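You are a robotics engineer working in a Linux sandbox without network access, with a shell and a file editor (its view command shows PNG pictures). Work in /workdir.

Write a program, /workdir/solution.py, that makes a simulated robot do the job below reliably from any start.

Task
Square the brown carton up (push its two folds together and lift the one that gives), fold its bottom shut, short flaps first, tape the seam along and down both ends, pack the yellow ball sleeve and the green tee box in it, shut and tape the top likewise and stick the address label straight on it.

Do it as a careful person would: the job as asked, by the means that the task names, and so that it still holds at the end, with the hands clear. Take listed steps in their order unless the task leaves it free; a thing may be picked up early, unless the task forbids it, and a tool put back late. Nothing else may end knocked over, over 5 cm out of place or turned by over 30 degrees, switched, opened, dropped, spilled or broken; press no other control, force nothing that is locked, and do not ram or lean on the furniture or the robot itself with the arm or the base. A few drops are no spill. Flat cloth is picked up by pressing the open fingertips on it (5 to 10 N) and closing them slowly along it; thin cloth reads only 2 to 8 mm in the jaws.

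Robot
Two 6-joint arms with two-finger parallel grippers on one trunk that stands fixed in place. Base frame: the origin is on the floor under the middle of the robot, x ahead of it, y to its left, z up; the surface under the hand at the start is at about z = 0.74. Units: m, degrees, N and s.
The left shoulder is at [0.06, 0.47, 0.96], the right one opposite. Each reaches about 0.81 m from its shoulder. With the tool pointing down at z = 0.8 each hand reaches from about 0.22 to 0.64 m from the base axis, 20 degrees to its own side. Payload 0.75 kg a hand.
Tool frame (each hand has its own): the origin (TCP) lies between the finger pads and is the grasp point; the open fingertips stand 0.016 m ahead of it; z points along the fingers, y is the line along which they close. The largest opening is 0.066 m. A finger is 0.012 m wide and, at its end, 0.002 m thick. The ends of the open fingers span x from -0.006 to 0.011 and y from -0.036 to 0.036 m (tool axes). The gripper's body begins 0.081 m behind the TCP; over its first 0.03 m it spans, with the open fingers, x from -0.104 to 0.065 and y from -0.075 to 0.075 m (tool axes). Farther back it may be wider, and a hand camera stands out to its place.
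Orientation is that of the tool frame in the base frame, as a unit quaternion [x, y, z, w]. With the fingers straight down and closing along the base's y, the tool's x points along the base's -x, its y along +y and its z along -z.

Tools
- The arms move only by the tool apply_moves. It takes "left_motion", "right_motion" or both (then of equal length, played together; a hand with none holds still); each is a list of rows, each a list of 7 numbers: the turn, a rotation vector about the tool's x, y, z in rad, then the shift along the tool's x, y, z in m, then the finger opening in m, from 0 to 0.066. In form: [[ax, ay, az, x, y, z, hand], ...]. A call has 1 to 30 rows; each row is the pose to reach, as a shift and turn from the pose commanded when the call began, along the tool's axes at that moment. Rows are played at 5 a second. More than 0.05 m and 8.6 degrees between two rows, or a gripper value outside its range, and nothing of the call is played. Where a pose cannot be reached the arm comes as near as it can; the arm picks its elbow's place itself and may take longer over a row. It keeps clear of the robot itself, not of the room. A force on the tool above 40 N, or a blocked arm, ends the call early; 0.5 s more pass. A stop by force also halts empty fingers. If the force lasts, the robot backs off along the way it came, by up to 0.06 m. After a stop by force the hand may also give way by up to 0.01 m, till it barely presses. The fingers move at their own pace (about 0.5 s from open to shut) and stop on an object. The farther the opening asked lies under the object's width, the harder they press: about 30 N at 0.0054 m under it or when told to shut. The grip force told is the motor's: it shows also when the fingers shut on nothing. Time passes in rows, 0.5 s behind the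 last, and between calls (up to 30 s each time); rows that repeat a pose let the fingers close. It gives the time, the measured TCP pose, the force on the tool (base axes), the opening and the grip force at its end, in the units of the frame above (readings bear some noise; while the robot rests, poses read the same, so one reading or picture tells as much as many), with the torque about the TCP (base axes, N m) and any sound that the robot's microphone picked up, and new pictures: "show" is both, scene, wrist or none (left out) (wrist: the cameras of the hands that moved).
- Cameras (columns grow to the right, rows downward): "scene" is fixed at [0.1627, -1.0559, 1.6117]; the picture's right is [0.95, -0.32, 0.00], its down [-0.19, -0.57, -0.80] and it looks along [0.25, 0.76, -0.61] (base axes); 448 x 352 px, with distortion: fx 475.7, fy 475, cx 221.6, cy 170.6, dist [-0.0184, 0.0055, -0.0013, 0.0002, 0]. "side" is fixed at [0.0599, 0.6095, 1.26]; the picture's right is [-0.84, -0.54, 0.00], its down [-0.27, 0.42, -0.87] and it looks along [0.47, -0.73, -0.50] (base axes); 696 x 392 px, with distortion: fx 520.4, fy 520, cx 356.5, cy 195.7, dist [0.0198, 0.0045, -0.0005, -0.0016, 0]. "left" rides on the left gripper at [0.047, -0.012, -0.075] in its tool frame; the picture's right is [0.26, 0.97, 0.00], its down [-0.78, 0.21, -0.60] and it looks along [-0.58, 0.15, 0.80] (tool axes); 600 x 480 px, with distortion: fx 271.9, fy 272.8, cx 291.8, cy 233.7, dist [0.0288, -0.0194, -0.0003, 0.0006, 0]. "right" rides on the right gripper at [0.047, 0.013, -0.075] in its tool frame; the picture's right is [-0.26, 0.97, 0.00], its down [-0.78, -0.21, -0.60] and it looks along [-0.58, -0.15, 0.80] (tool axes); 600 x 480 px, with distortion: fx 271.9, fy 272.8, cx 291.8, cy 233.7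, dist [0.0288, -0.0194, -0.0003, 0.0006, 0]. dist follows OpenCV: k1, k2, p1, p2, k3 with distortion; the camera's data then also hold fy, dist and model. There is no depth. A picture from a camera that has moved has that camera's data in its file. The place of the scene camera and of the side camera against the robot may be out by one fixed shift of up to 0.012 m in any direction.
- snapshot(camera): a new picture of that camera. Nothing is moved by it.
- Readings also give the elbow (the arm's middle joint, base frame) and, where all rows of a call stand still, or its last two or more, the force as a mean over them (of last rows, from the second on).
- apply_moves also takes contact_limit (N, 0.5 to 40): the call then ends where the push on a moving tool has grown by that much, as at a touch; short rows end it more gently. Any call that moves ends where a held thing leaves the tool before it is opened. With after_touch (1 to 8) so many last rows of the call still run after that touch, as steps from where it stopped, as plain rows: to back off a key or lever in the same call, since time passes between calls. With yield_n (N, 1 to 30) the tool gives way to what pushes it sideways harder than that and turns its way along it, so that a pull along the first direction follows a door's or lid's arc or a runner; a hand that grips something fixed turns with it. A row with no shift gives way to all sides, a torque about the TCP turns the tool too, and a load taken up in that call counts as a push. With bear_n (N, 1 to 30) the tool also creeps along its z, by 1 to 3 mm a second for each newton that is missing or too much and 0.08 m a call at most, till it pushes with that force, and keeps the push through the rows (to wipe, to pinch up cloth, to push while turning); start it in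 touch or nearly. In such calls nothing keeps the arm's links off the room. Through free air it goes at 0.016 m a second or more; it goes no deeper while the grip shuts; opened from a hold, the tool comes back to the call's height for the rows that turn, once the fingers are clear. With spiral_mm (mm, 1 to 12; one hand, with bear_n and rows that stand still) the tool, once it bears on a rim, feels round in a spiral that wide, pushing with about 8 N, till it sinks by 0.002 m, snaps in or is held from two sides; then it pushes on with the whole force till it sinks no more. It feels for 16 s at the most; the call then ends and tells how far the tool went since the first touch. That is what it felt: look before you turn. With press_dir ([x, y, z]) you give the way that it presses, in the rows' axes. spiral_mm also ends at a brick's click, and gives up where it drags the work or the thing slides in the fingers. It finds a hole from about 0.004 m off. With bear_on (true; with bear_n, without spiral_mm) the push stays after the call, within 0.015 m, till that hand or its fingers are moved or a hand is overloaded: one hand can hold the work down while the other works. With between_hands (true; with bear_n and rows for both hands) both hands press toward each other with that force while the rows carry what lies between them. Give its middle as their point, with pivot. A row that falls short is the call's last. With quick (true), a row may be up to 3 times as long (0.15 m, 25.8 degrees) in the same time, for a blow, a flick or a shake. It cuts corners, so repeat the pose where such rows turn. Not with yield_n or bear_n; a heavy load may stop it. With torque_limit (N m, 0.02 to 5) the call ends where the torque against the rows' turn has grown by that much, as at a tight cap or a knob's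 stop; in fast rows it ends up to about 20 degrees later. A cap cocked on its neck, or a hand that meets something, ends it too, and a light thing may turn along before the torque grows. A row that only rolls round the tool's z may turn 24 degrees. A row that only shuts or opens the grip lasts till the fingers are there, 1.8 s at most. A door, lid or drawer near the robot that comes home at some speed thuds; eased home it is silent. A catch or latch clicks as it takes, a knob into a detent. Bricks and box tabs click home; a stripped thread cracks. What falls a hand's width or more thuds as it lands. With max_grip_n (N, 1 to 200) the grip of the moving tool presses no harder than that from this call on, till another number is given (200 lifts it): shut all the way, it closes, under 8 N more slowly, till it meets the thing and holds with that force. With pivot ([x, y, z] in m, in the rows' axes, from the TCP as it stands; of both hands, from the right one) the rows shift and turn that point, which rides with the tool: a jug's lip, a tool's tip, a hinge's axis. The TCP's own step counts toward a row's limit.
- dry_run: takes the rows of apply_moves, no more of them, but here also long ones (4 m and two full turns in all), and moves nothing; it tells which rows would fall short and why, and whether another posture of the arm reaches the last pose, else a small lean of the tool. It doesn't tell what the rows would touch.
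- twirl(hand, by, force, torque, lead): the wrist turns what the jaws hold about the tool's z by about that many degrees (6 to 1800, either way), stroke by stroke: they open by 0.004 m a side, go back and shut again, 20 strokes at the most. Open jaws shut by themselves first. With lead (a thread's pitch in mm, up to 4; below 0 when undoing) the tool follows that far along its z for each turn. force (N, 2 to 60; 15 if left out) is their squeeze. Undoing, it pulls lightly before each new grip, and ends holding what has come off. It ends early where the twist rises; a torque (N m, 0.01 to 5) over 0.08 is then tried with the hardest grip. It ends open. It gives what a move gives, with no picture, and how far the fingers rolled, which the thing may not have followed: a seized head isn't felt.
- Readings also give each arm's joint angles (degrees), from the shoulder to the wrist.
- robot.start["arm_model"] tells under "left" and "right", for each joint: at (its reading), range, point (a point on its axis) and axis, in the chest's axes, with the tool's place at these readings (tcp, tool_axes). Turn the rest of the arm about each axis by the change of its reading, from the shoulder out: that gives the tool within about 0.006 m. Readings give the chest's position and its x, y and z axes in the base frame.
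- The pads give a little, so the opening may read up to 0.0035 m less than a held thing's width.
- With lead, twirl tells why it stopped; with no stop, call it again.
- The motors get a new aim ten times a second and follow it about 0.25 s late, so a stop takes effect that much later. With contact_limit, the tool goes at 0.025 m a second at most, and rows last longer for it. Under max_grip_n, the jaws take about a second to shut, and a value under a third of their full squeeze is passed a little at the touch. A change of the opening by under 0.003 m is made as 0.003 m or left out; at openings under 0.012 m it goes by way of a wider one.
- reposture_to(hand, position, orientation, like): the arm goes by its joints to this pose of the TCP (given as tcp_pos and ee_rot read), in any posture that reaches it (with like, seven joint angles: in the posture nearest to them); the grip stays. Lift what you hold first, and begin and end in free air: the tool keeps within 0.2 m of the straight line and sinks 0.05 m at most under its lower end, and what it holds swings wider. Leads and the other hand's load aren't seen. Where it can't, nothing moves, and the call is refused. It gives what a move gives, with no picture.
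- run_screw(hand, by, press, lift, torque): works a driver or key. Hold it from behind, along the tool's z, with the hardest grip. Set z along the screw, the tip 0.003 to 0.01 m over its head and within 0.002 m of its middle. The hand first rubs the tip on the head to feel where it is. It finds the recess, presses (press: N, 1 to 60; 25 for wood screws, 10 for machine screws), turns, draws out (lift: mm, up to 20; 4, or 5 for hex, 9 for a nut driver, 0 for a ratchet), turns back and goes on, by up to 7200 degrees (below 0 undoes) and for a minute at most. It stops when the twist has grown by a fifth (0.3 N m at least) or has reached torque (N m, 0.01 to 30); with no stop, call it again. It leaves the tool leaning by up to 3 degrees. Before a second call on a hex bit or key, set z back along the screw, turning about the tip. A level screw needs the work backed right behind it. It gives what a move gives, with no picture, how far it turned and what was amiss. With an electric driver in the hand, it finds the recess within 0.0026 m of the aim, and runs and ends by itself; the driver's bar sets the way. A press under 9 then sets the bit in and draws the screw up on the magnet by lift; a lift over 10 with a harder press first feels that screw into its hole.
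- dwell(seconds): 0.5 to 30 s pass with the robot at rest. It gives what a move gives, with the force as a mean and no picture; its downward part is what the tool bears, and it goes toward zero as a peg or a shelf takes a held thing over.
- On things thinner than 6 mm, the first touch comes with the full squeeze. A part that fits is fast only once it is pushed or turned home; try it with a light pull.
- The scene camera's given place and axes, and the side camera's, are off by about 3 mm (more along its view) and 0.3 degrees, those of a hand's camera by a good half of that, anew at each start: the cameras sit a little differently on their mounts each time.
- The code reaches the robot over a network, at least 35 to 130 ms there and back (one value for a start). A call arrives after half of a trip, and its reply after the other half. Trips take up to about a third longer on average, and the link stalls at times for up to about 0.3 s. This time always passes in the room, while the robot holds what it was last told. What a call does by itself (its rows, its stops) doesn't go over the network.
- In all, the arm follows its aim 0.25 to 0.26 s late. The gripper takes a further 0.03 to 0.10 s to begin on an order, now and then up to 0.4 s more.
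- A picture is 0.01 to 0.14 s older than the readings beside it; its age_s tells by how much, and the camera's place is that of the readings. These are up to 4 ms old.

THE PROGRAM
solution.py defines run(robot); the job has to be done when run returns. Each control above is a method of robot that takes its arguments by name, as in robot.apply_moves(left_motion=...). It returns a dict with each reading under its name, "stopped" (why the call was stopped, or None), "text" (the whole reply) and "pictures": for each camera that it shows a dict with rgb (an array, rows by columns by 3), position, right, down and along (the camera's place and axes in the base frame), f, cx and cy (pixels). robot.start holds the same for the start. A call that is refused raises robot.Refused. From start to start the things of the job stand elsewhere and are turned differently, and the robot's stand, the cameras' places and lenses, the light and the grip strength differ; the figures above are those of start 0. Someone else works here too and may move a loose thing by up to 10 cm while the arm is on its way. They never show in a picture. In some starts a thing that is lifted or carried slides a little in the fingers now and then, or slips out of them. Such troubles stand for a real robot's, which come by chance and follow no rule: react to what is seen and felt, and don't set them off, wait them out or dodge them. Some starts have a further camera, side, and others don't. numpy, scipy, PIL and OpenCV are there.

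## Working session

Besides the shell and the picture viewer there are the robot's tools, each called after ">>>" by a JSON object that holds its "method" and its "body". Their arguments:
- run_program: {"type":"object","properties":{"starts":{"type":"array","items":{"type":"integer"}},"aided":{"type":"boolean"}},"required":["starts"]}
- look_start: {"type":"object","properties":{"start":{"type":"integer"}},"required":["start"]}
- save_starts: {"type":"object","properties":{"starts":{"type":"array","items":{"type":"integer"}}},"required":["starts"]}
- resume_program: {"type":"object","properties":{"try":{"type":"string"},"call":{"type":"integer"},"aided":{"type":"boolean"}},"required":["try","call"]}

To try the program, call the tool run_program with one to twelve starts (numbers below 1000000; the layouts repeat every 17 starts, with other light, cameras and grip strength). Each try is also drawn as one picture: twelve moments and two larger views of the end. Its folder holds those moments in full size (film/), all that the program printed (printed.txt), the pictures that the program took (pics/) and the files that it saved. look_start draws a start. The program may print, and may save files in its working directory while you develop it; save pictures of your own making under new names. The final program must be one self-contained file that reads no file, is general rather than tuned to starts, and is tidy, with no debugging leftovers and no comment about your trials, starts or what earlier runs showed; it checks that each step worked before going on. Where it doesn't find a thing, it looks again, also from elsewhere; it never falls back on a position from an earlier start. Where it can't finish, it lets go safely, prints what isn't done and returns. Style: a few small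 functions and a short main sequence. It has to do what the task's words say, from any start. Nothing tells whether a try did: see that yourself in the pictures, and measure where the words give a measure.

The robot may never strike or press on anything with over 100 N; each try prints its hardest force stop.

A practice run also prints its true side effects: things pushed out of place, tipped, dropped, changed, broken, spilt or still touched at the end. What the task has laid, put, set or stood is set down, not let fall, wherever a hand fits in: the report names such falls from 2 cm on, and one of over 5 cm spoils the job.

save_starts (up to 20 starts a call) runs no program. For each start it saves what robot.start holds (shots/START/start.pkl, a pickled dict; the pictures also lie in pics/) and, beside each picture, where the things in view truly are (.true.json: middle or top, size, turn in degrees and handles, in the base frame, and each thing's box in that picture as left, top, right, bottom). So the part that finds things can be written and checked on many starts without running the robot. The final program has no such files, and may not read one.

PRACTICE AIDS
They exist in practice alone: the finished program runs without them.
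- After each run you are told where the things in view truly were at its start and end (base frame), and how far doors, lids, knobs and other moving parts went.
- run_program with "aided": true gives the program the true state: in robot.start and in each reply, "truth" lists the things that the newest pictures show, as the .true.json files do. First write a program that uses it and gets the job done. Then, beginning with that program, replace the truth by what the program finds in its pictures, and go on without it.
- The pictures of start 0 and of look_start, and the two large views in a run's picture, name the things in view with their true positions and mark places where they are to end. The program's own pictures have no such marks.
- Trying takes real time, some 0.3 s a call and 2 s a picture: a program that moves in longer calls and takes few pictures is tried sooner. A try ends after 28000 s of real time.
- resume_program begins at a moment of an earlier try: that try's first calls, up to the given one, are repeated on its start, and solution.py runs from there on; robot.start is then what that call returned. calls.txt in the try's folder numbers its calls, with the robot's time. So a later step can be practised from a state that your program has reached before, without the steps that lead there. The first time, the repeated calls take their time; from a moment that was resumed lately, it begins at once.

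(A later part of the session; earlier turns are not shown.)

>>> {"method": "run_program", "body": {"starts": [102,103,104,106,107,108,117,118], "aided": true}}

```text
start 102: the program ran to its end; ended at 1997 s after 1647 calls; force stops 0; side effects: none; picture: runs/124_start102/film.png
truly, at the start (base frame, m): brown carton middle [0.458, -0.161, 0.742], turned -77.0 degrees; yellow ball sleeve middle [0.39, 0.181, 0.763], turned 102.0 degrees; brown carton inside top [0.414, -0.171, 0.818], turned -77.0 degrees; green tee box middle [0.393, 0.055, 0.755], turned 9.0 degrees; address label middle [0.524, 0.099, 0.815], turned -116.0 degrees; brown carton left bottom flap middle [0.368, -0.151, 0.748], turned to 0.0 degrees (shut 90.0, open 0.0); brown carton front bottom flap middle [0.371, -0.181, 0.742], turned to 0.0 degrees (shut 90.0, open 0.0); brown carton left wall middle [0.451, -0.132, 0.748], turned to 2.0 degrees (shut 90.0, open 0.0); brown carton back bottom flap middle [0.404, -0.327, 0.751], turned to 0.0 degrees (shut 90.0, open 0.0); brown carton right bottom flap middle [0.415, -0.356, 0.744], turned to -0.0 degrees (shut 90.0, open 0.0); brown carton back wall middle [0.491, -0.308, 0.751], turned to 178.0 degrees (shut 90.0, open 0.0); brown carton right wall middle [0.497, -0.337, 0.744], turned to 2.0 degrees (shut 90.0, open 0.0); brown carton left top flap middle [0.534, -0.113, 0.748], turned to 0.0 degrees (shut 90.0, open 0.0); brown carton front top flap middle [0.544, -0.142, 0.742], turned to 0.0 degrees (shut 90.0, open 0.0); label feeder middle [0.556, 0.084, 0.777], turned -116.0 degrees; brown carton back top flap middle [0.577, -0.288, 0.751], turned to 0.0 degrees (shut 90.0, open 0.0)
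truly, at the end (base frame, m): brown carton middle [0.474, -0.059, 0.792], turned -90.0 degrees; address label middle [0.358, -0.06, 0.845], turned -179.0 degrees; brown carton right top flap middle [0.397, -0.128, 0.839], turned to 90.0 degrees (shut 90.0, open 0.0); brown carton left top flap middle [0.396, 0.01, 0.837], turned to 93.7 degrees (shut 90.0, open 0.0); brown carton back top flap middle [0.358, -0.059, 0.843], turned to 90.3 degrees (shut 90.0, open 0.0); brown carton right wall middle [0.397, -0.166, 0.792], turned to 90.0 degrees (shut 90.0, open 0.0); brown carton left wall middle [0.396, 0.048, 0.792], turned to 90.0 degrees (shut 90.0, open 0.0); brown carton front top flap middle [0.435, -0.059, 0.843], turned to 90.2 degrees (shut 90.0, open 0.0); brown carton back wall middle [0.32, -0.059, 0.792], turned to 90.0 degrees (shut 90.0, open 0.0); brown carton back bottom flap middle [0.358, -0.059, 0.742], turned to 90.0 degrees (shut 90.0, open 0.0); label feeder middle [0.556, 0.084, 0.777], turned -116.0 degrees; brown carton front bottom flap middle [0.435, -0.059, 0.742], turned to 90.0 degrees (shut 90.0, open 0.0); red tape gun middle [0.525, -0.491, 0.769], turned 0.0 degrees
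truly, parts that move: brown carton left bottom flap turns from 90 (shut) to 0 (open) degrees: 0 at the start, -4.5 to 99.8 on the way, 89.7 at the end; brown carton front bottom flap turns from 90 (shut) to 0 (open) degrees: 0 at the start, -7.2 to 90.3 on the way, 90 at the end; brown carton left wall turns from 90 (shut) to 0 (open) degrees: 2 at the start, 2 to 135 on the way, 90 at the end; brown carton back bottom flap turns from 90 (shut) to 0 (open) degrees: 0 at the start, -1.7 to 90.3 on the way, 90 at the end; brown carton right bottom flap turns from 90 (shut) to 0 (open) degrees: -0 at the start, -0.1 to 172 on the way, 89.7 at the end; brown carton back wall turns from 90 (shut) to 0 (open) degrees: 178 at the start, 45 to 178 on the way, 90 at the end; brown carton right wall turns from 90 (shut) to 0 (open) degrees: 2 at the start, 2 to 135 on the way, 90 at the end; brown carton left top flap turns from 90 (shut) to 0 (open) degrees: 0 at the start, 0 to 172 on the way, 93.7 at the end

start 103: the program ran to its end; ended at 1611 s after 1234 calls; force stops 0; side effects: none; picture: runs/124_start103/film.png
truly, at the start (base frame, m): brown carton middle [0.398, -0.217, 0.742], turned -58.0 degrees; yellow ball sleeve middle [0.407, 0.009, 0.763], turned 156.0 degrees; brown carton inside top [0.36, -0.241, 0.818], turned -58.0 degrees; green tee box middle [0.398, 0.155, 0.755], turned 121.0 degrees; address label middle [0.556, 0.024, 0.815], turned -75.0 degrees; label feeder middle [0.59, 0.033, 0.777], turned -75.0 degrees; brown carton left top flap middle [0.453, -0.146, 0.748], turned to 0.0 degrees (shut 90.0, open 0.0); brown carton left bottom flap middle [0.31, -0.237, 0.748], turned to 0.0 degrees (shut 90.0, open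 0.0); brown carton left wall middle [0.382, -0.192, 0.748], turned to 2.0 degrees (shut 90.0, open 0.0); brown carton front bottom flap middle [0.323, -0.265, 0.742], turned to 0.0 degrees (shut 90.0, open 0.0); brown carton front top flap middle [0.473, -0.17, 0.742], turned to 0.0 degrees (shut 90.0, open 0.0); brown carton back bottom flap middle [0.403, -0.391, 0.751], turned to 0.0 degrees (shut 90.0, open 0.0); brown carton back wall middle [0.478, -0.344, 0.751], turned to 178.0 degrees (shut 90.0, open 0.0); brown carton right bottom flap middle [0.422, -0.415, 0.744], turned to -0.0 degrees (shut 90.0, open 0.0); brown carton right wall middle [0.494, -0.37, 0.744], turned to 2.0 degrees (shut 90.0, open 0.0); brown carton back top flap middle [0.553, -0.296, 0.751], turned to 0.0 degrees (shut 90.0, open 0.0)
truly, at the end (base frame, m): brown carton middle [0.466, -0.075, 0.792], turned -86.0 degrees; address label middle [0.352, -0.084, 0.845], turned 3.0 degrees; brown carton right top flap middle [0.394, -0.15, 0.839], turned to 90.0 degrees (shut 90.0, open 0.0); brown carton left top flap middle [0.384, -0.013, 0.836], turned to 94.8 degrees (shut 90.0, open 0.0); brown carton back top flap middle [0.35, -0.084, 0.843], turned to 90.3 degrees (shut 90.0, open 0.0); brown carton left wall middle [0.381, 0.025, 0.792], turned to 90.0 degrees (shut 90.0, open 0.0); brown carton right wall middle [0.397, -0.188, 0.792], turned to 90.0 degrees (shut 90.0, open 0.0); brown carton front top flap middle [0.428, -0.078, 0.843], turned to 90.2 degrees (shut 90.0, open 0.0); brown carton back wall middle [0.312, -0.087, 0.792], turned to 90.0 degrees (shut 90.0, open 0.0); label feeder middle [0.59, 0.033, 0.777], turned -75.0 degrees; red tape gun middle [0.431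, -0.578, 0.769], turned 15.0 degrees
truly, parts that move: brown carton left top flap turns from 90 (shut) to 0 (open) degrees: 0 at the start, 0 to 172 on the way, 94.8 at the end; brown carton left bottom flap turns from 90 (shut) to 0 (open) degrees: 0 at the start, -5 to 97.7 on the way, 89.7 at the end; brown carton left wall turns from 90 (shut) to 0 (open) degrees: 2 at the start, 2 to 134.1 on the way, 90 at the end; brown carton front bottom flap turns from 90 (shut) to 0 (open) degrees: 0 at the start, -1.5 to 90.3 on the way, 90 at the end; brown carton front top flap turns from 90 (shut) to 0 (open) degrees: 0 at the start, -5.1 to 90.3 on the way, 90.2 at the end; brown carton back bottom flap turns from 90 (shut) to 0 (open) degrees: 0 at the start, -2.4 to 90.3 on the way, 90 at the end; brown carton back wall turns from 90 (shut) to 0 (open) degrees: 178 at the start, 45.9 to 178 on the way, 90 at the end; brown carton right bottom flap turns from 90 (shut) to 0 (open) degrees: -0 at the start, -0.5 to 172 on the way, 89.7 at the end

start 104: the program ran to its end; ended at 1103 s after 825 calls; force stops 0; side effects: mail carton back bottom is still touched; picture: runs/124_start104/film.png
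truly, at the start (base frame, m): brown carton middle [0.462, -0.1, 0.742], turned -105.0 degrees; yellow ball sleeve middle [0.345, 0.113, 0.763], turned 105.0 degrees; brown carton inside top [0.419, -0.088, 0.818], turned -105.0 degrees; green tee box middle [0.463, 0.095, 0.755], turned 88.0 degrees; address label middle [0.522, 0.264, 0.815], turned -89.0 degrees; brown carton back bottom flap middle [0.337, -0.221, 0.751], turned to 0.0 degrees (shut 90.0, open 0.0); brown carton back wall middle [0.423, -0.245, 0.751], turned to 178.0 degrees (shut 90.0, open 0.0); brown carton front bottom flap middle [0.376, -0.077, 0.742], turned to 0.0 degrees (shut 90.0, open 0.0); brown carton left bottom flap middle [0.388, -0.049, 0.748], turned to 0.0 degrees (shut 90.0, open 0.0); brown carton right bottom flap middle [0.333, -0.251, 0.744], turned to -0.0 degrees (shut 90.0, open 0.0); brown carton left wall middle [0.47, -0.071, 0.748], turned to 2.0 degrees (shut 90.0, open 0.0); brown carton back top flap middle [0.508, -0.268, 0.751], turned to 0.0 degrees (shut 90.0, open 0.0); label feeder middle [0.558, 0.264, 0.777], turned -89.0 degrees; brown carton front top flap middle [0.548, -0.124, 0.742], turned to 0.0 degrees (shut 90.0, open 0.0); brown carton left top flap middle [0.552, -0.093, 0.748], turned to 0.0 degrees (shut 90.0, open 0.0); red tape gun middle [0.492, -0.525, 0.769], turned 5.0 degrees
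truly, at the end (base frame, m): brown carton middle [0.492, -0.056, 0.866], turned 89.0 degrees; yellow ball sleeve middle [0.492, 0.4, 0.763], turned 180.0 degrees; brown carton inside top [0.415, -0.055, 0.911], turned 89.0 degrees; green tee box middle [0.614, 0.431, 0.755], turned 90.0 degrees; address label middle [0.522, 0.264, 0.815], turned -89.0 degrees; brown carton right bottom flap middle [0.417, 0.014, 0.912], turned to 92.1 degrees (shut 90.0, open 0.0); brown carton right wall middle [0.417, 0.052, 0.866], turned to 89.9 degrees (shut 90.0, open 0.0); brown carton back bottom flap middle [0.377, -0.054, 0.917], turned to 90.1 degrees (shut 90.0, open 0.0); brown carton front bottom flap middle [0.454, -0.055, 0.917], turned to 90.1 degrees (shut 90.0, open 0.0); brown carton back wall middle [0.339, -0.053, 0.866], turned to 90.1 degrees (shut 90.0, open 0.0); brown carton left bottom flap middle [0.414, -0.123, 0.913], turned to 89.8 degrees (shut 90.0, open 0.0); brown carton right top flap middle [0.418, 0.052, 0.782], turned to 0.0 degrees (shut 90.0, open 0.0); red tape gun middle [0.418, -0.562, 0.767], turned 143.0 degrees; brown carton back top flap middle [0.339, -0.053, 0.778], turned to 0.5 degrees (shut 90.0, open 0.0); brown carton front top flap middle [0.492, -0.056, 0.778], turned to 1.0 degrees (shut 90.0, open 0.0); brown carton left wall middle [0.413, -0.161, 0.866], turned to 89.9 degrees (shut 90.0, open 0.0)
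truly, parts that move: brown carton back bottom flap turns from 90 (shut) to 0 (open) degrees: 0 at the start, -2.7 to 90.3 on the way, 90.1 at the end; brown carton back wall turns from 90 (shut) to 0 (open) degrees: 178 at the start, 46.4 to 178 on the way, 90.1 at the end; brown carton front bottom flap turns from 90 (shut) to 0 (open) degrees: 0 at the start, 0 to 90.3 on the way, 90.1 at the end; brown carton left bottom flap turns from 90 (shut) to 0 (open) degrees: 0 at the start, -5 to 101 on the way, 89.8 at the end; brown carton right bottom flap turns from 90 (shut) to 0 (open) degrees: -0 at the start, -0 to 172 on the way, 92.1 at the end; brown carton left wall turns from 90 (shut) to 0 (open) degrees: 2 at the start, 2 to 133.6 on the way, 89.9 at the end; brown carton back top flap turns from 90 (shut) to 0 (open) degrees: 0 at the start, -1.3 to 1.5 on the way, 0.5 at the end; brown carton front top flap turns from 90 (shut) to 0 (open) degrees: 0 at the start, -0.2 to 2.5 on the way, 1 at the end

start 106: the program ran to its end; ended at 1965 s after 1623 calls; force stops 0; side effects: none; picture: runs/124_start106/film.png
truly, at the start (base frame, m): yellow ball sleeve middle [0.33, 0.104, 0.763], turned 106.0 degrees; brown carton inside top [0.424, -0.131, 0.818], turned -123.0 degrees; green tee box middle [0.466, 0.112, 0.755], turned 16.0 degrees; address label middle [0.589, 0.095, 0.815], turned -63.0 degrees; brown carton back bottom flap middle [0.305, -0.233, 0.751], turned to 0.0 degrees (shut 90.0, open 0.0); brown carton front bottom flap middle [0.386, -0.107, 0.742], turned to 0.0 degrees (shut 90.0, open 0.0); brown carton right bottom flap middle [0.291, -0.26, 0.744], turned to -0.0 degrees (shut 90.0, open 0.0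); brown carton left bottom flap middle [0.406, -0.084, 0.748], turned to 0.0 degrees (shut 90.0, open 0.0); brown carton back wall middle [0.379, -0.281, 0.751], turned to 178.0 degrees (shut 90.0, open 0.0); brown carton right wall middle [0.362, -0.307, 0.744], turned to 2.0 degrees (shut 90.0, open 0.0); brown carton left wall middle [0.477, -0.131, 0.748], turned to 2.0 degrees (shut 90.0, open 0.0); brown carton back top flap middle [0.453, -0.33, 0.751], turned to 0.0 degrees (shut 90.0, open 0.0); brown carton right top flap middle [0.434, -0.353, 0.744], turned to -0.0 degrees (shut 90.0, open 0.0); brown carton front top flap middle [0.535, -0.204, 0.742], turned to 0.0 degrees (shut 90.0, open 0.0); brown carton left top flap middle [0.548, -0.177, 0.748], turned to 0.0 degrees (shut 90.0, open 0.0)
truly, at the end (base frame, m): brown carton middle [0.482, -0.039, 0.792], turned -87.0 degrees; address label middle [0.367, -0.049, 0.845], turned -177.0 degrees; brown carton left top flap middle [0.402, 0.026, 0.838], turned to 91.3 degrees (shut 90.0, open 0.0); brown carton right top flap middle [0.409, -0.111, 0.839], turned to 90.0 degrees (shut 90.0, open 0.0); brown carton back top flap middle [0.367, -0.044, 0.843], turned to 90.3 degrees (shut 90.0, open 0.0); brown carton left wall middle [0.4, 0.065, 0.792], turned to 90.0 degrees (shut 90.0, open 0.0); brown carton right wall middle [0.41, -0.149, 0.792], turned to 90.0 degrees (shut 90.0, open 0.0); brown carton front top flap middle [0.444, -0.04, 0.843], turned to 90.3 degrees (shut 90.0, open 0.0); brown carton back wall middle [0.329, -0.046, 0.792], turned to 90.0 degrees (shut 90.0, open 0.0); brown carton back bottom flap middle [0.367, -0.044, 0.742], turned to 90.0 degrees (shut 90.0, open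 0.0); label feeder middle [0.621, 0.111, 0.777], turned -63.0 degrees
truly, parts that move: brown carton back bottom flap turns from 90 (shut) to 0 (open) degrees: 0 at the start, -2.3 to 90.3 on the way, 90 at the end; brown carton front bottom flap turns from 90 (shut) to 0 (open) degrees: 0 at the start, -0.9 to 90.3 on the way, 90 at the end; brown carton right bottom flap turns from 90 (shut) to 0 (open) degrees: -0 at the start, -0 to 172 on the way, 89.7 at the end; brown carton left bottom flap turns from 90 (shut) to 0 (open) degrees: 0 at the start, -1.4 to 99.7 on the way, 89.7 at the end; brown carton back wall turns from 90 (shut) to 0 (open) degrees: 178 at the start, 46.2 to 178 on the way, 90 at the end; brown carton right wall turns from 90 (shut) to 0 (open) degrees: 2 at the start, 2 to 133.8 on the way, 90 at the end; brown carton left wall turns from 90 (shut) to 0 (open) degrees: 2 at the start, 2 to 133.8 on the way, 90 at the end; brown carton back top flap turns from 90 (shut) to 0 (open) degrees: 0 at the start, -1.7 to 90.3 on the way, 90.3 at the end

start 107: the program ran to its end; ended at 1040 s after 826 calls; force stops 0; side effects: none; picture: runs/124_start107/film.png
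truly, at the start (base frame, m): brown carton middle [0.482, -0.173, 0.742], turned -90.0 degrees; yellow ball sleeve middle [0.285, 0.143, 0.763], turned -111.0 degrees; brown carton inside top [0.437, -0.173, 0.818], turned -90.0 degrees; green tee box middle [0.378, 0.068, 0.755], turned 93.0 degrees; address label middle [0.489, 0.018, 0.815], turned -87.0 degrees; brown carton front bottom flap middle [0.393, -0.174, 0.742], turned to 0.0 degrees (shut 90.0, open 0.0); brown carton left bottom flap middle [0.397, -0.143, 0.748], turned to 0.0 degrees (shut 90.0, open 0.0); brown carton back bottom flap middle [0.394, -0.324, 0.751], turned to 0.0 degrees (shut 90.0, open 0.0); brown carton left wall middle [0.482, -0.143, 0.748], turned to 2.0 degrees (shut 90.0, open 0.0); brown carton back wall middle [0.483, -0.323, 0.751], turned to 178.0 degrees (shut 90.0, open 0.0); brown carton right bottom flap middle [0.398, -0.354, 0.744], turned to -0.0 degrees (shut 90.0, open 0.0); brown carton right wall middle [0.483, -0.353, 0.744], turned to 2.0 degrees (shut 90.0, open 0.0); label feeder middle [0.524, 0.019, 0.777], turned -87.0 degrees; brown carton left top flap middle [0.567, -0.142, 0.748], turned to 0.0 degrees (shut 90.0, open 0.0); brown carton front top flap middle [0.571, -0.172, 0.742], turned to 0.0 degrees (shut 90.0, open 0.0); brown carton back top flap middle [0.572, -0.322, 0.751], turned to 0.0 degrees (shut 90.0, open 0.0)
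truly, at the end (base frame, m): brown carton middle [0.289, -0.131, 0.866], turned -89.0 degrees; yellow ball sleeve middle [0.491, 0.251, 0.763], turned 1.0 degrees; brown carton inside top [0.366, -0.129, 0.911], turned -89.0 degrees; green tee box middle [0.488, 0.34, 0.755], turned -180.0 degrees; address label middle [0.489, 0.018, 0.815], turned -88.0 degrees; brown carton left bottom flap middle [0.364, -0.06, 0.913], turned to 89.8 degrees (shut 90.0, open 0.0); brown carton back bottom flap middle [0.405, -0.127, 0.917], turned to 89.9 degrees (shut 90.0, open 0.0); brown carton left wall middle [0.363, -0.022, 0.866], turned to 90.3 degrees (shut 90.0, open 0.0); brown carton front bottom flap middle [0.327, -0.13, 0.917], turned to 90.1 degrees (shut 90.0, open 0.0); brown carton back wall middle [0.443, -0.126, 0.866], turned to 89.7 degrees (shut 90.0, open 0.0); brown carton right bottom flap middle [0.367, -0.198, 0.91], turned to 94.7 degrees (shut 90.0, open 0.0); brown carton back top flap middle [0.442, -0.126, 0.778], turned to 0.7 degrees (shut 90.0, open 0.0); brown carton right wall middle [0.369, -0.236, 0.866], turned to 90.3 degrees (shut 90.0, open 0.0); brown carton front top flap middle [0.29, -0.131, 0.778], turned to 1.0 degrees (shut 90.0, open 0.0); brown carton right top flap middle [0.369, -0.236, 0.782], turned to 0.0 degrees (shut 90.0, open 0.0); label feeder middle [0.524, 0.02, 0.777], turned -88.0 degrees
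truly, parts that move: brown carton front bottom flap turns from 90 (shut) to 0 (open) degrees: 0 at the start, -0.8 to 90.3 on the way, 90.1 at the end; brown carton left bottom flap turns from 90 (shut) to 0 (open) degrees: 0 at the start, -3.6 to 99.5 on the way, 89.8 at the end; brown carton back bottom flap turns from 90 (shut) to 0 (open) degrees: 0 at the start, -2 to 90.3 on the way, 89.9 at the end; brown carton left wall turns from 90 (shut) to 0 (open) degrees: 2 at the start, 2 to 135 on the way, 90.3 at the end; brown carton back wall turns from 90 (shut) to 0 (open) degrees: 178 at the start, 45 to 178 on the way, 89.7 at the end; brown carton right bottom flap turns from 90 (shut) to 0 (open) degrees: -0 at the start, -0 to 172 on the way, 94.7 at the end; brown carton right wall turns from 90 (shut) to 0 (open) degrees: 2 at the start, 2 to 135 on the way, 90.3 at the end; brown carton left top flap turns from 90 (shut) to 0 (open) degrees: 0 at the start, -0.9 to 13.4 on the way, 1 at the end

start 108: the program ran to its end; ended at 1333 s after 1053 calls; force stops 0; side effects: none; picture: runs/124_start108/film.png
truly, at the start (base frame, m): yellow ball sleeve middle [0.314, 0.039, 0.763], turned -45.0 degrees; brown carton inside top [0.437, -0.196, 0.818], turned -112.0 degrees; green tee box middle [0.459, 0.028, 0.755], turned 68.0 degrees; address label middle [0.562, -0.001, 0.815], turned -99.0 degrees; brown carton back top flap middle [0.504, -0.385, 0.751], turned to 0.0 degrees (shut 90.0, open 0.0); brown carton back wall middle [0.422, -0.352, 0.751], turned to 178.0 degrees (shut 90.0, open 0.0); brown carton right top flap middle [0.489, -0.411, 0.744], turned to -0.0 degrees (shut 90.0, open 0.0); brown carton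 right wall middle [0.41, -0.38, 0.744], turned to 2.0 degrees (shut 90.0, open 0.0); brown carton back bottom flap middle [0.339, -0.318, 0.751], turned to 0.0 degrees (shut 90.0, open 0.0); brown carton right bottom flap middle [0.332, -0.348, 0.744], turned to -0.0 degrees (shut 90.0, open 0.0); brown carton front top flap middle [0.56, -0.246, 0.742], turned to 0.0 degrees (shut 90.0, open 0.0); brown carton left top flap middle [0.568, -0.217, 0.748], turned to 0.0 degrees (shut 90.0, open 0.0); brown carton left wall middle [0.489, -0.185, 0.748], turned to 2.0 degrees (shut 90.0, open 0.0); brown carton front bottom flap middle [0.396, -0.179, 0.742], turned to 0.0 degrees (shut 90.0, open 0.0); brown carton left bottom flap middle [0.41, -0.153, 0.748], turned to 0.0 degrees (shut 90.0, open 0.0); leaflet middle [0.782, -0.433, 0.873], turned -95.0 degrees
truly, at the end (base frame, m): brown carton middle [0.309, 0.027, 0.792], turned 90.0 degrees; yellow ball sleeve middle [0.388, 0.071, 0.77], turned 179.0 degrees; green tee box middle [0.639, -0.049, 0.83], turned -147.0 degrees; address label middle [0.562, 0.0, 0.815], turned -99.0 degrees; brown carton left top flap middle [0.387, -0.08, 0.877], turned to -0.2 degrees (shut 90.0, open 0.0); brown carton front top flap middle [0.308, 0.027, 0.881], turned to -1.5 degrees (shut 90.0, open 0.0); brown carton left wall middle [0.387, -0.08, 0.792], turned to 90.1 degrees (shut 90.0, open 0.0); brown carton back top flap middle [0.463, 0.027, 0.881], turned to -0.7 degrees (shut 90.0, open 0.0); brown carton right top flap middle [0.386, 0.134, 0.877], turned to -0.2 degrees (shut 90.0, open 0.0); brown carton back wall middle [0.463, 0.027, 0.792], turned to 89.9 degrees (shut 90.0, open 0.0); brown carton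 right wall middle [0.386, 0.133, 0.792], turned to 90.1 degrees (shut 90.0, open 0.0); red tape gun middle [0.462, -0.663, 0.769], turned 39.0 degrees
truly, parts that move: brown carton back top flap turns from 90 (shut) to 0 (open) degrees: 0 at the start, -0.8 to 1.1 on the way, -0.7 at the end; brown carton back wall turns from 90 (shut) to 0 (open) degrees: 178 at the start, 45.3 to 178 on the way, 89.9 at the end; brown carton right top flap turns from 90 (shut) to 0 (open) degrees: -0 at the start, -0.2 to 0.1 on the way, -0.2 at the end; brown carton right wall turns from 90 (shut) to 0 (open) degrees: 2 at the start, 2 to 134.7 on the way, 90.1 at the end; brown carton back bottom flap turns from 90 (shut) to 0 (open) degrees: 0 at the start, -2.4 to 90.3 on the way, 90.2 at the end; brown carton right bottom flap turns from 90 (shut) to 0 (open) degrees: -0 at the start, -0 to 172 on the way, 89.9 at the end; brown carton front top flap turns from 90 (shut) to 0 (open) degrees: 0 at the start, -2.8 to 2 on the way, -1.5 at the end; brown carton left top flap turns from 90 (shut) to 0 (open) degrees: 0 at the start, -0.2 to 0.1 on the way, -0.2 at the end

start 117: the program ran to its end; ended at 2221 s after 1713 calls; force stops 4, the hardest at 45 N; side effects: none; picture: runs/124_start117/film.png
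truly, at the start (base frame, m): brown carton middle [0.524, -0.236, 0.742], turned -68.0 degrees; yellow ball sleeve middle [0.484, 0.138, 0.763], turned -47.0 degrees; brown carton inside top [0.483, -0.253, 0.818], turned -68.0 degrees; green tee box middle [0.446, -0.011, 0.755], turned 65.0 degrees; address label middle [0.628, 0.06, 0.815], turned -93.0 degrees; brown carton left bottom flap middle [0.434, -0.24, 0.748], turned to 0.0 degrees (shut 90.0, open 0.0); brown carton front bottom flap middle [0.442, -0.27, 0.742], turned to 0.0 degrees (shut 90.0, open 0.0); brown carton left wall middle [0.512, -0.208, 0.748], turned to 2.0 degrees (shut 90.0, open 0.0); brown carton back bottom flap middle [0.499, -0.408, 0.751], turned to 0.0 degrees (shut 90.0, open 0.0); label feeder middle [0.664, 0.058, 0.777], turned -93.0 degrees; brown carton right bottom flap middle [0.514, -0.435, 0.744], turned to -0.0 degrees (shut 90.0, open 0.0); brown carton left top flap middle [0.591, -0.176, 0.748], turned to 0.0 degrees (shut 90.0, open 0.0); brown carton back wall middle [0.581, -0.375, 0.751], turned to 178.0 degrees (shut 90.0, open 0.0); brown carton front top flap middle [0.606, -0.202, 0.742], turned to 0.0 degrees (shut 90.0, open 0.0); brown carton right wall middle [0.592, -0.403, 0.744], turned to 2.0 degrees (shut 90.0, open 0.0)
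truly, at the end (base frame, m): brown carton middle [0.521, -0.035, 0.792], turned -86.0 degrees; address label middle [0.406, -0.047, 0.845], turned -176.0 degrees; brown carton right top flap middle [0.449, -0.109, 0.839], turned to 90.0 degrees (shut 90.0, open 0.0); brown carton left top flap middle [0.44, 0.029, 0.837], turned to 93.5 degrees (shut 90.0, open 0.0); brown carton back top flap middle [0.406, -0.042, 0.843], turned to 90.3 degrees (shut 90.0, open 0.0); brown carton right wall middle [0.451, -0.147, 0.792], turned to 90.0 degrees (shut 90.0, open 0.0); brown carton left wall middle [0.438, 0.067, 0.792], turned to 90.0 degrees (shut 90.0, open 0.0); brown carton front top flap middle [0.483, -0.038, 0.843], turned to 90.2 degrees (shut 90.0, open 0.0); brown carton back wall middle [0.368, -0.045, 0.792], turned to 90.0 degrees (shut 90.0, open 0.0); brown carton back bottom flap middle [0.406, -0.042, 0.742], turned to 90.0 degrees (shut 90.0, open 0.0); label feeder middle [0.664, 0.058, 0.777], turned -93.0 degrees
truly, parts that move: brown carton left bottom flap turns from 90 (shut) to 0 (open) degrees: 0 at the start, -5.5 to 96.4 on the way, 89.7 at the end; brown carton front bottom flap turns from 90 (shut) to 0 (open) degrees: 0 at the start, -10.3 to 90.3 on the way, 90 at the end; brown carton left wall turns from 90 (shut) to 0 (open) degrees: 2 at the start, 2 to 134.1 on the way, 90 at the end; brown carton back bottom flap turns from 90 (shut) to 0 (open) degrees: 0 at the start, -5.5 to 90.3 on the way, 90 at the end; brown carton right bottom flap turns from 90 (shut) to 0 (open) degrees: -0 at the start, -0 to 172 on the way, 89.9 at the end; brown carton left top flap turns from 90 (shut) to 0 (open) degrees: 0 at the start,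 0 to 172 on the way, 93.5 at the end; brown carton back wall turns from 90 (shut) to 0 (open) degrees: 178 at the start, 45.9 to 178 on the way, 90 at the end; brown carton front top flap turns from 90 (shut) to 0 (open) degrees: 0 at the start, -5.8 to 90.3 on the way, 90.2 at the end

start 118: the program ran to its end; ended at 1631 s after 1247 calls; force stops 0; side effects: none; picture: runs/124_start118/film.png
truly, at the start (base frame, m): brown carton middle [0.383, -0.335, 0.742], turned -61.0 degrees; yellow ball sleeve middle [0.389, 0.079, 0.763], turned -120.0 degrees; brown carton inside top [0.344, -0.357, 0.818], turned -61.0 degrees; green tee box middle [0.513, -0.139, 0.755], turned 81.0 degrees; address label middle [0.604, -0.099, 0.815], turned -81.0 degrees; brown carton left wall middle [0.369, -0.309, 0.748], turned to 2.0 degrees (shut 90.0, open 0.0); brown carton left bottom flap middle [0.294, -0.35, 0.748], turned to 0.0 degrees (shut 90.0, open 0.0); brown carton front bottom flap middle [0.306, -0.378, 0.742], turned to 0.0 degrees (shut 90.0, open 0.0); brown carton left top flap middle [0.443, -0.268, 0.748], turned to 0.0 degrees (shut 90.0, open 0.0); brown carton front top flap middle [0.461, -0.292, 0.742], turned to 0.0 degrees (shut 90.0, open 0.0); brown carton back wall middle [0.456, -0.466, 0.751], turned to 178.0 degrees (shut 90.0, open 0.0); brown carton back bottom flap middle [0.378, -0.509, 0.751], turned to 0.0 degrees (shut 90.0, open 0.0); brown carton right wall middle [0.47, -0.493, 0.744], turned to 2.0 degrees (shut 90.0, open 0.0); brown carton right bottom flap middle [0.396, -0.534, 0.744], turned to -0.0 degrees (shut 90.0, open 0.0); brown carton back top flap middle [0.534, -0.423, 0.751],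 turned to 0.0 degrees (shut 90.0, open 0.0)
truly, at the end (base frame, m): brown carton middle [0.478, -0.035, 0.792], turned -89.0 degrees; address label middle [0.366, -0.037, 0.845], turned 1.0 degrees; brown carton right top flap middle [0.403, -0.105, 0.839], turned to 90.0 degrees (shut 90.0, open 0.0); brown carton left top flap middle [0.4, 0.032, 0.836], turned to 94.5 degrees (shut 90.0, open 0.0); brown carton back top flap middle [0.363, -0.038, 0.843], turned to 90.3 degrees (shut 90.0, open 0.0); brown carton left wall middle [0.399, 0.07, 0.792], turned to 90.0 degrees (shut 90.0, open 0.0); brown carton right wall middle [0.404, -0.144, 0.792], turned to 90.0 degrees (shut 90.0, open 0.0); brown carton front top flap middle [0.44, -0.036, 0.843], turned to 90.3 degrees (shut 90.0, open 0.0); brown carton back wall middle [0.325, -0.039, 0.792], turned to 90.0 degrees (shut 90.0, open 0.0); brown carton back bottom flap middle [0.363, -0.038, 0.742], turned to 90.0 degrees (shut 90.0, open 0.0); label feeder middle [0.639, -0.094, 0.777], turned -81.0 degrees
truly, parts that move: brown carton left wall turns from 90 (shut) to 0 (open) degrees: 2 at the start, 2 to 134 on the way, 90 at the end; brown carton left bottom flap turns from 90 (shut) to 0 (open) degrees: 0 at the start, -1.4 to 101 on the way, 89.7 at the end; brown carton front bottom flap turns from 90 (shut) to 0 (open) degrees: 0 at the start, -0.6 to 90.3 on the way, 90 at the end; brown carton left top flap turns from 90 (shut) to 0 (open) degrees: 0 at the start, 0 to 172 on the way, 94.5 at the end; brown carton front top flap turns from 90 (shut) to 0 (open) degrees: 0 at the start, -5.3 to 90.3 on the way, 90.3 at the end; brown carton back wall turns from 90 (shut) to 0 (open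) degrees: 178 at the start, 46 to 178 on the way, 90 at the end; brown carton back bottom flap turns from 90 (shut) to 0 (open) degrees: 0 at the start, -2 to 90.3 on the way, 90 at the end; brown carton right wall turns from 90 (shut) to 0 (open) degrees: 2 at the start, 2 to 134 on the way, 90 at the end
```

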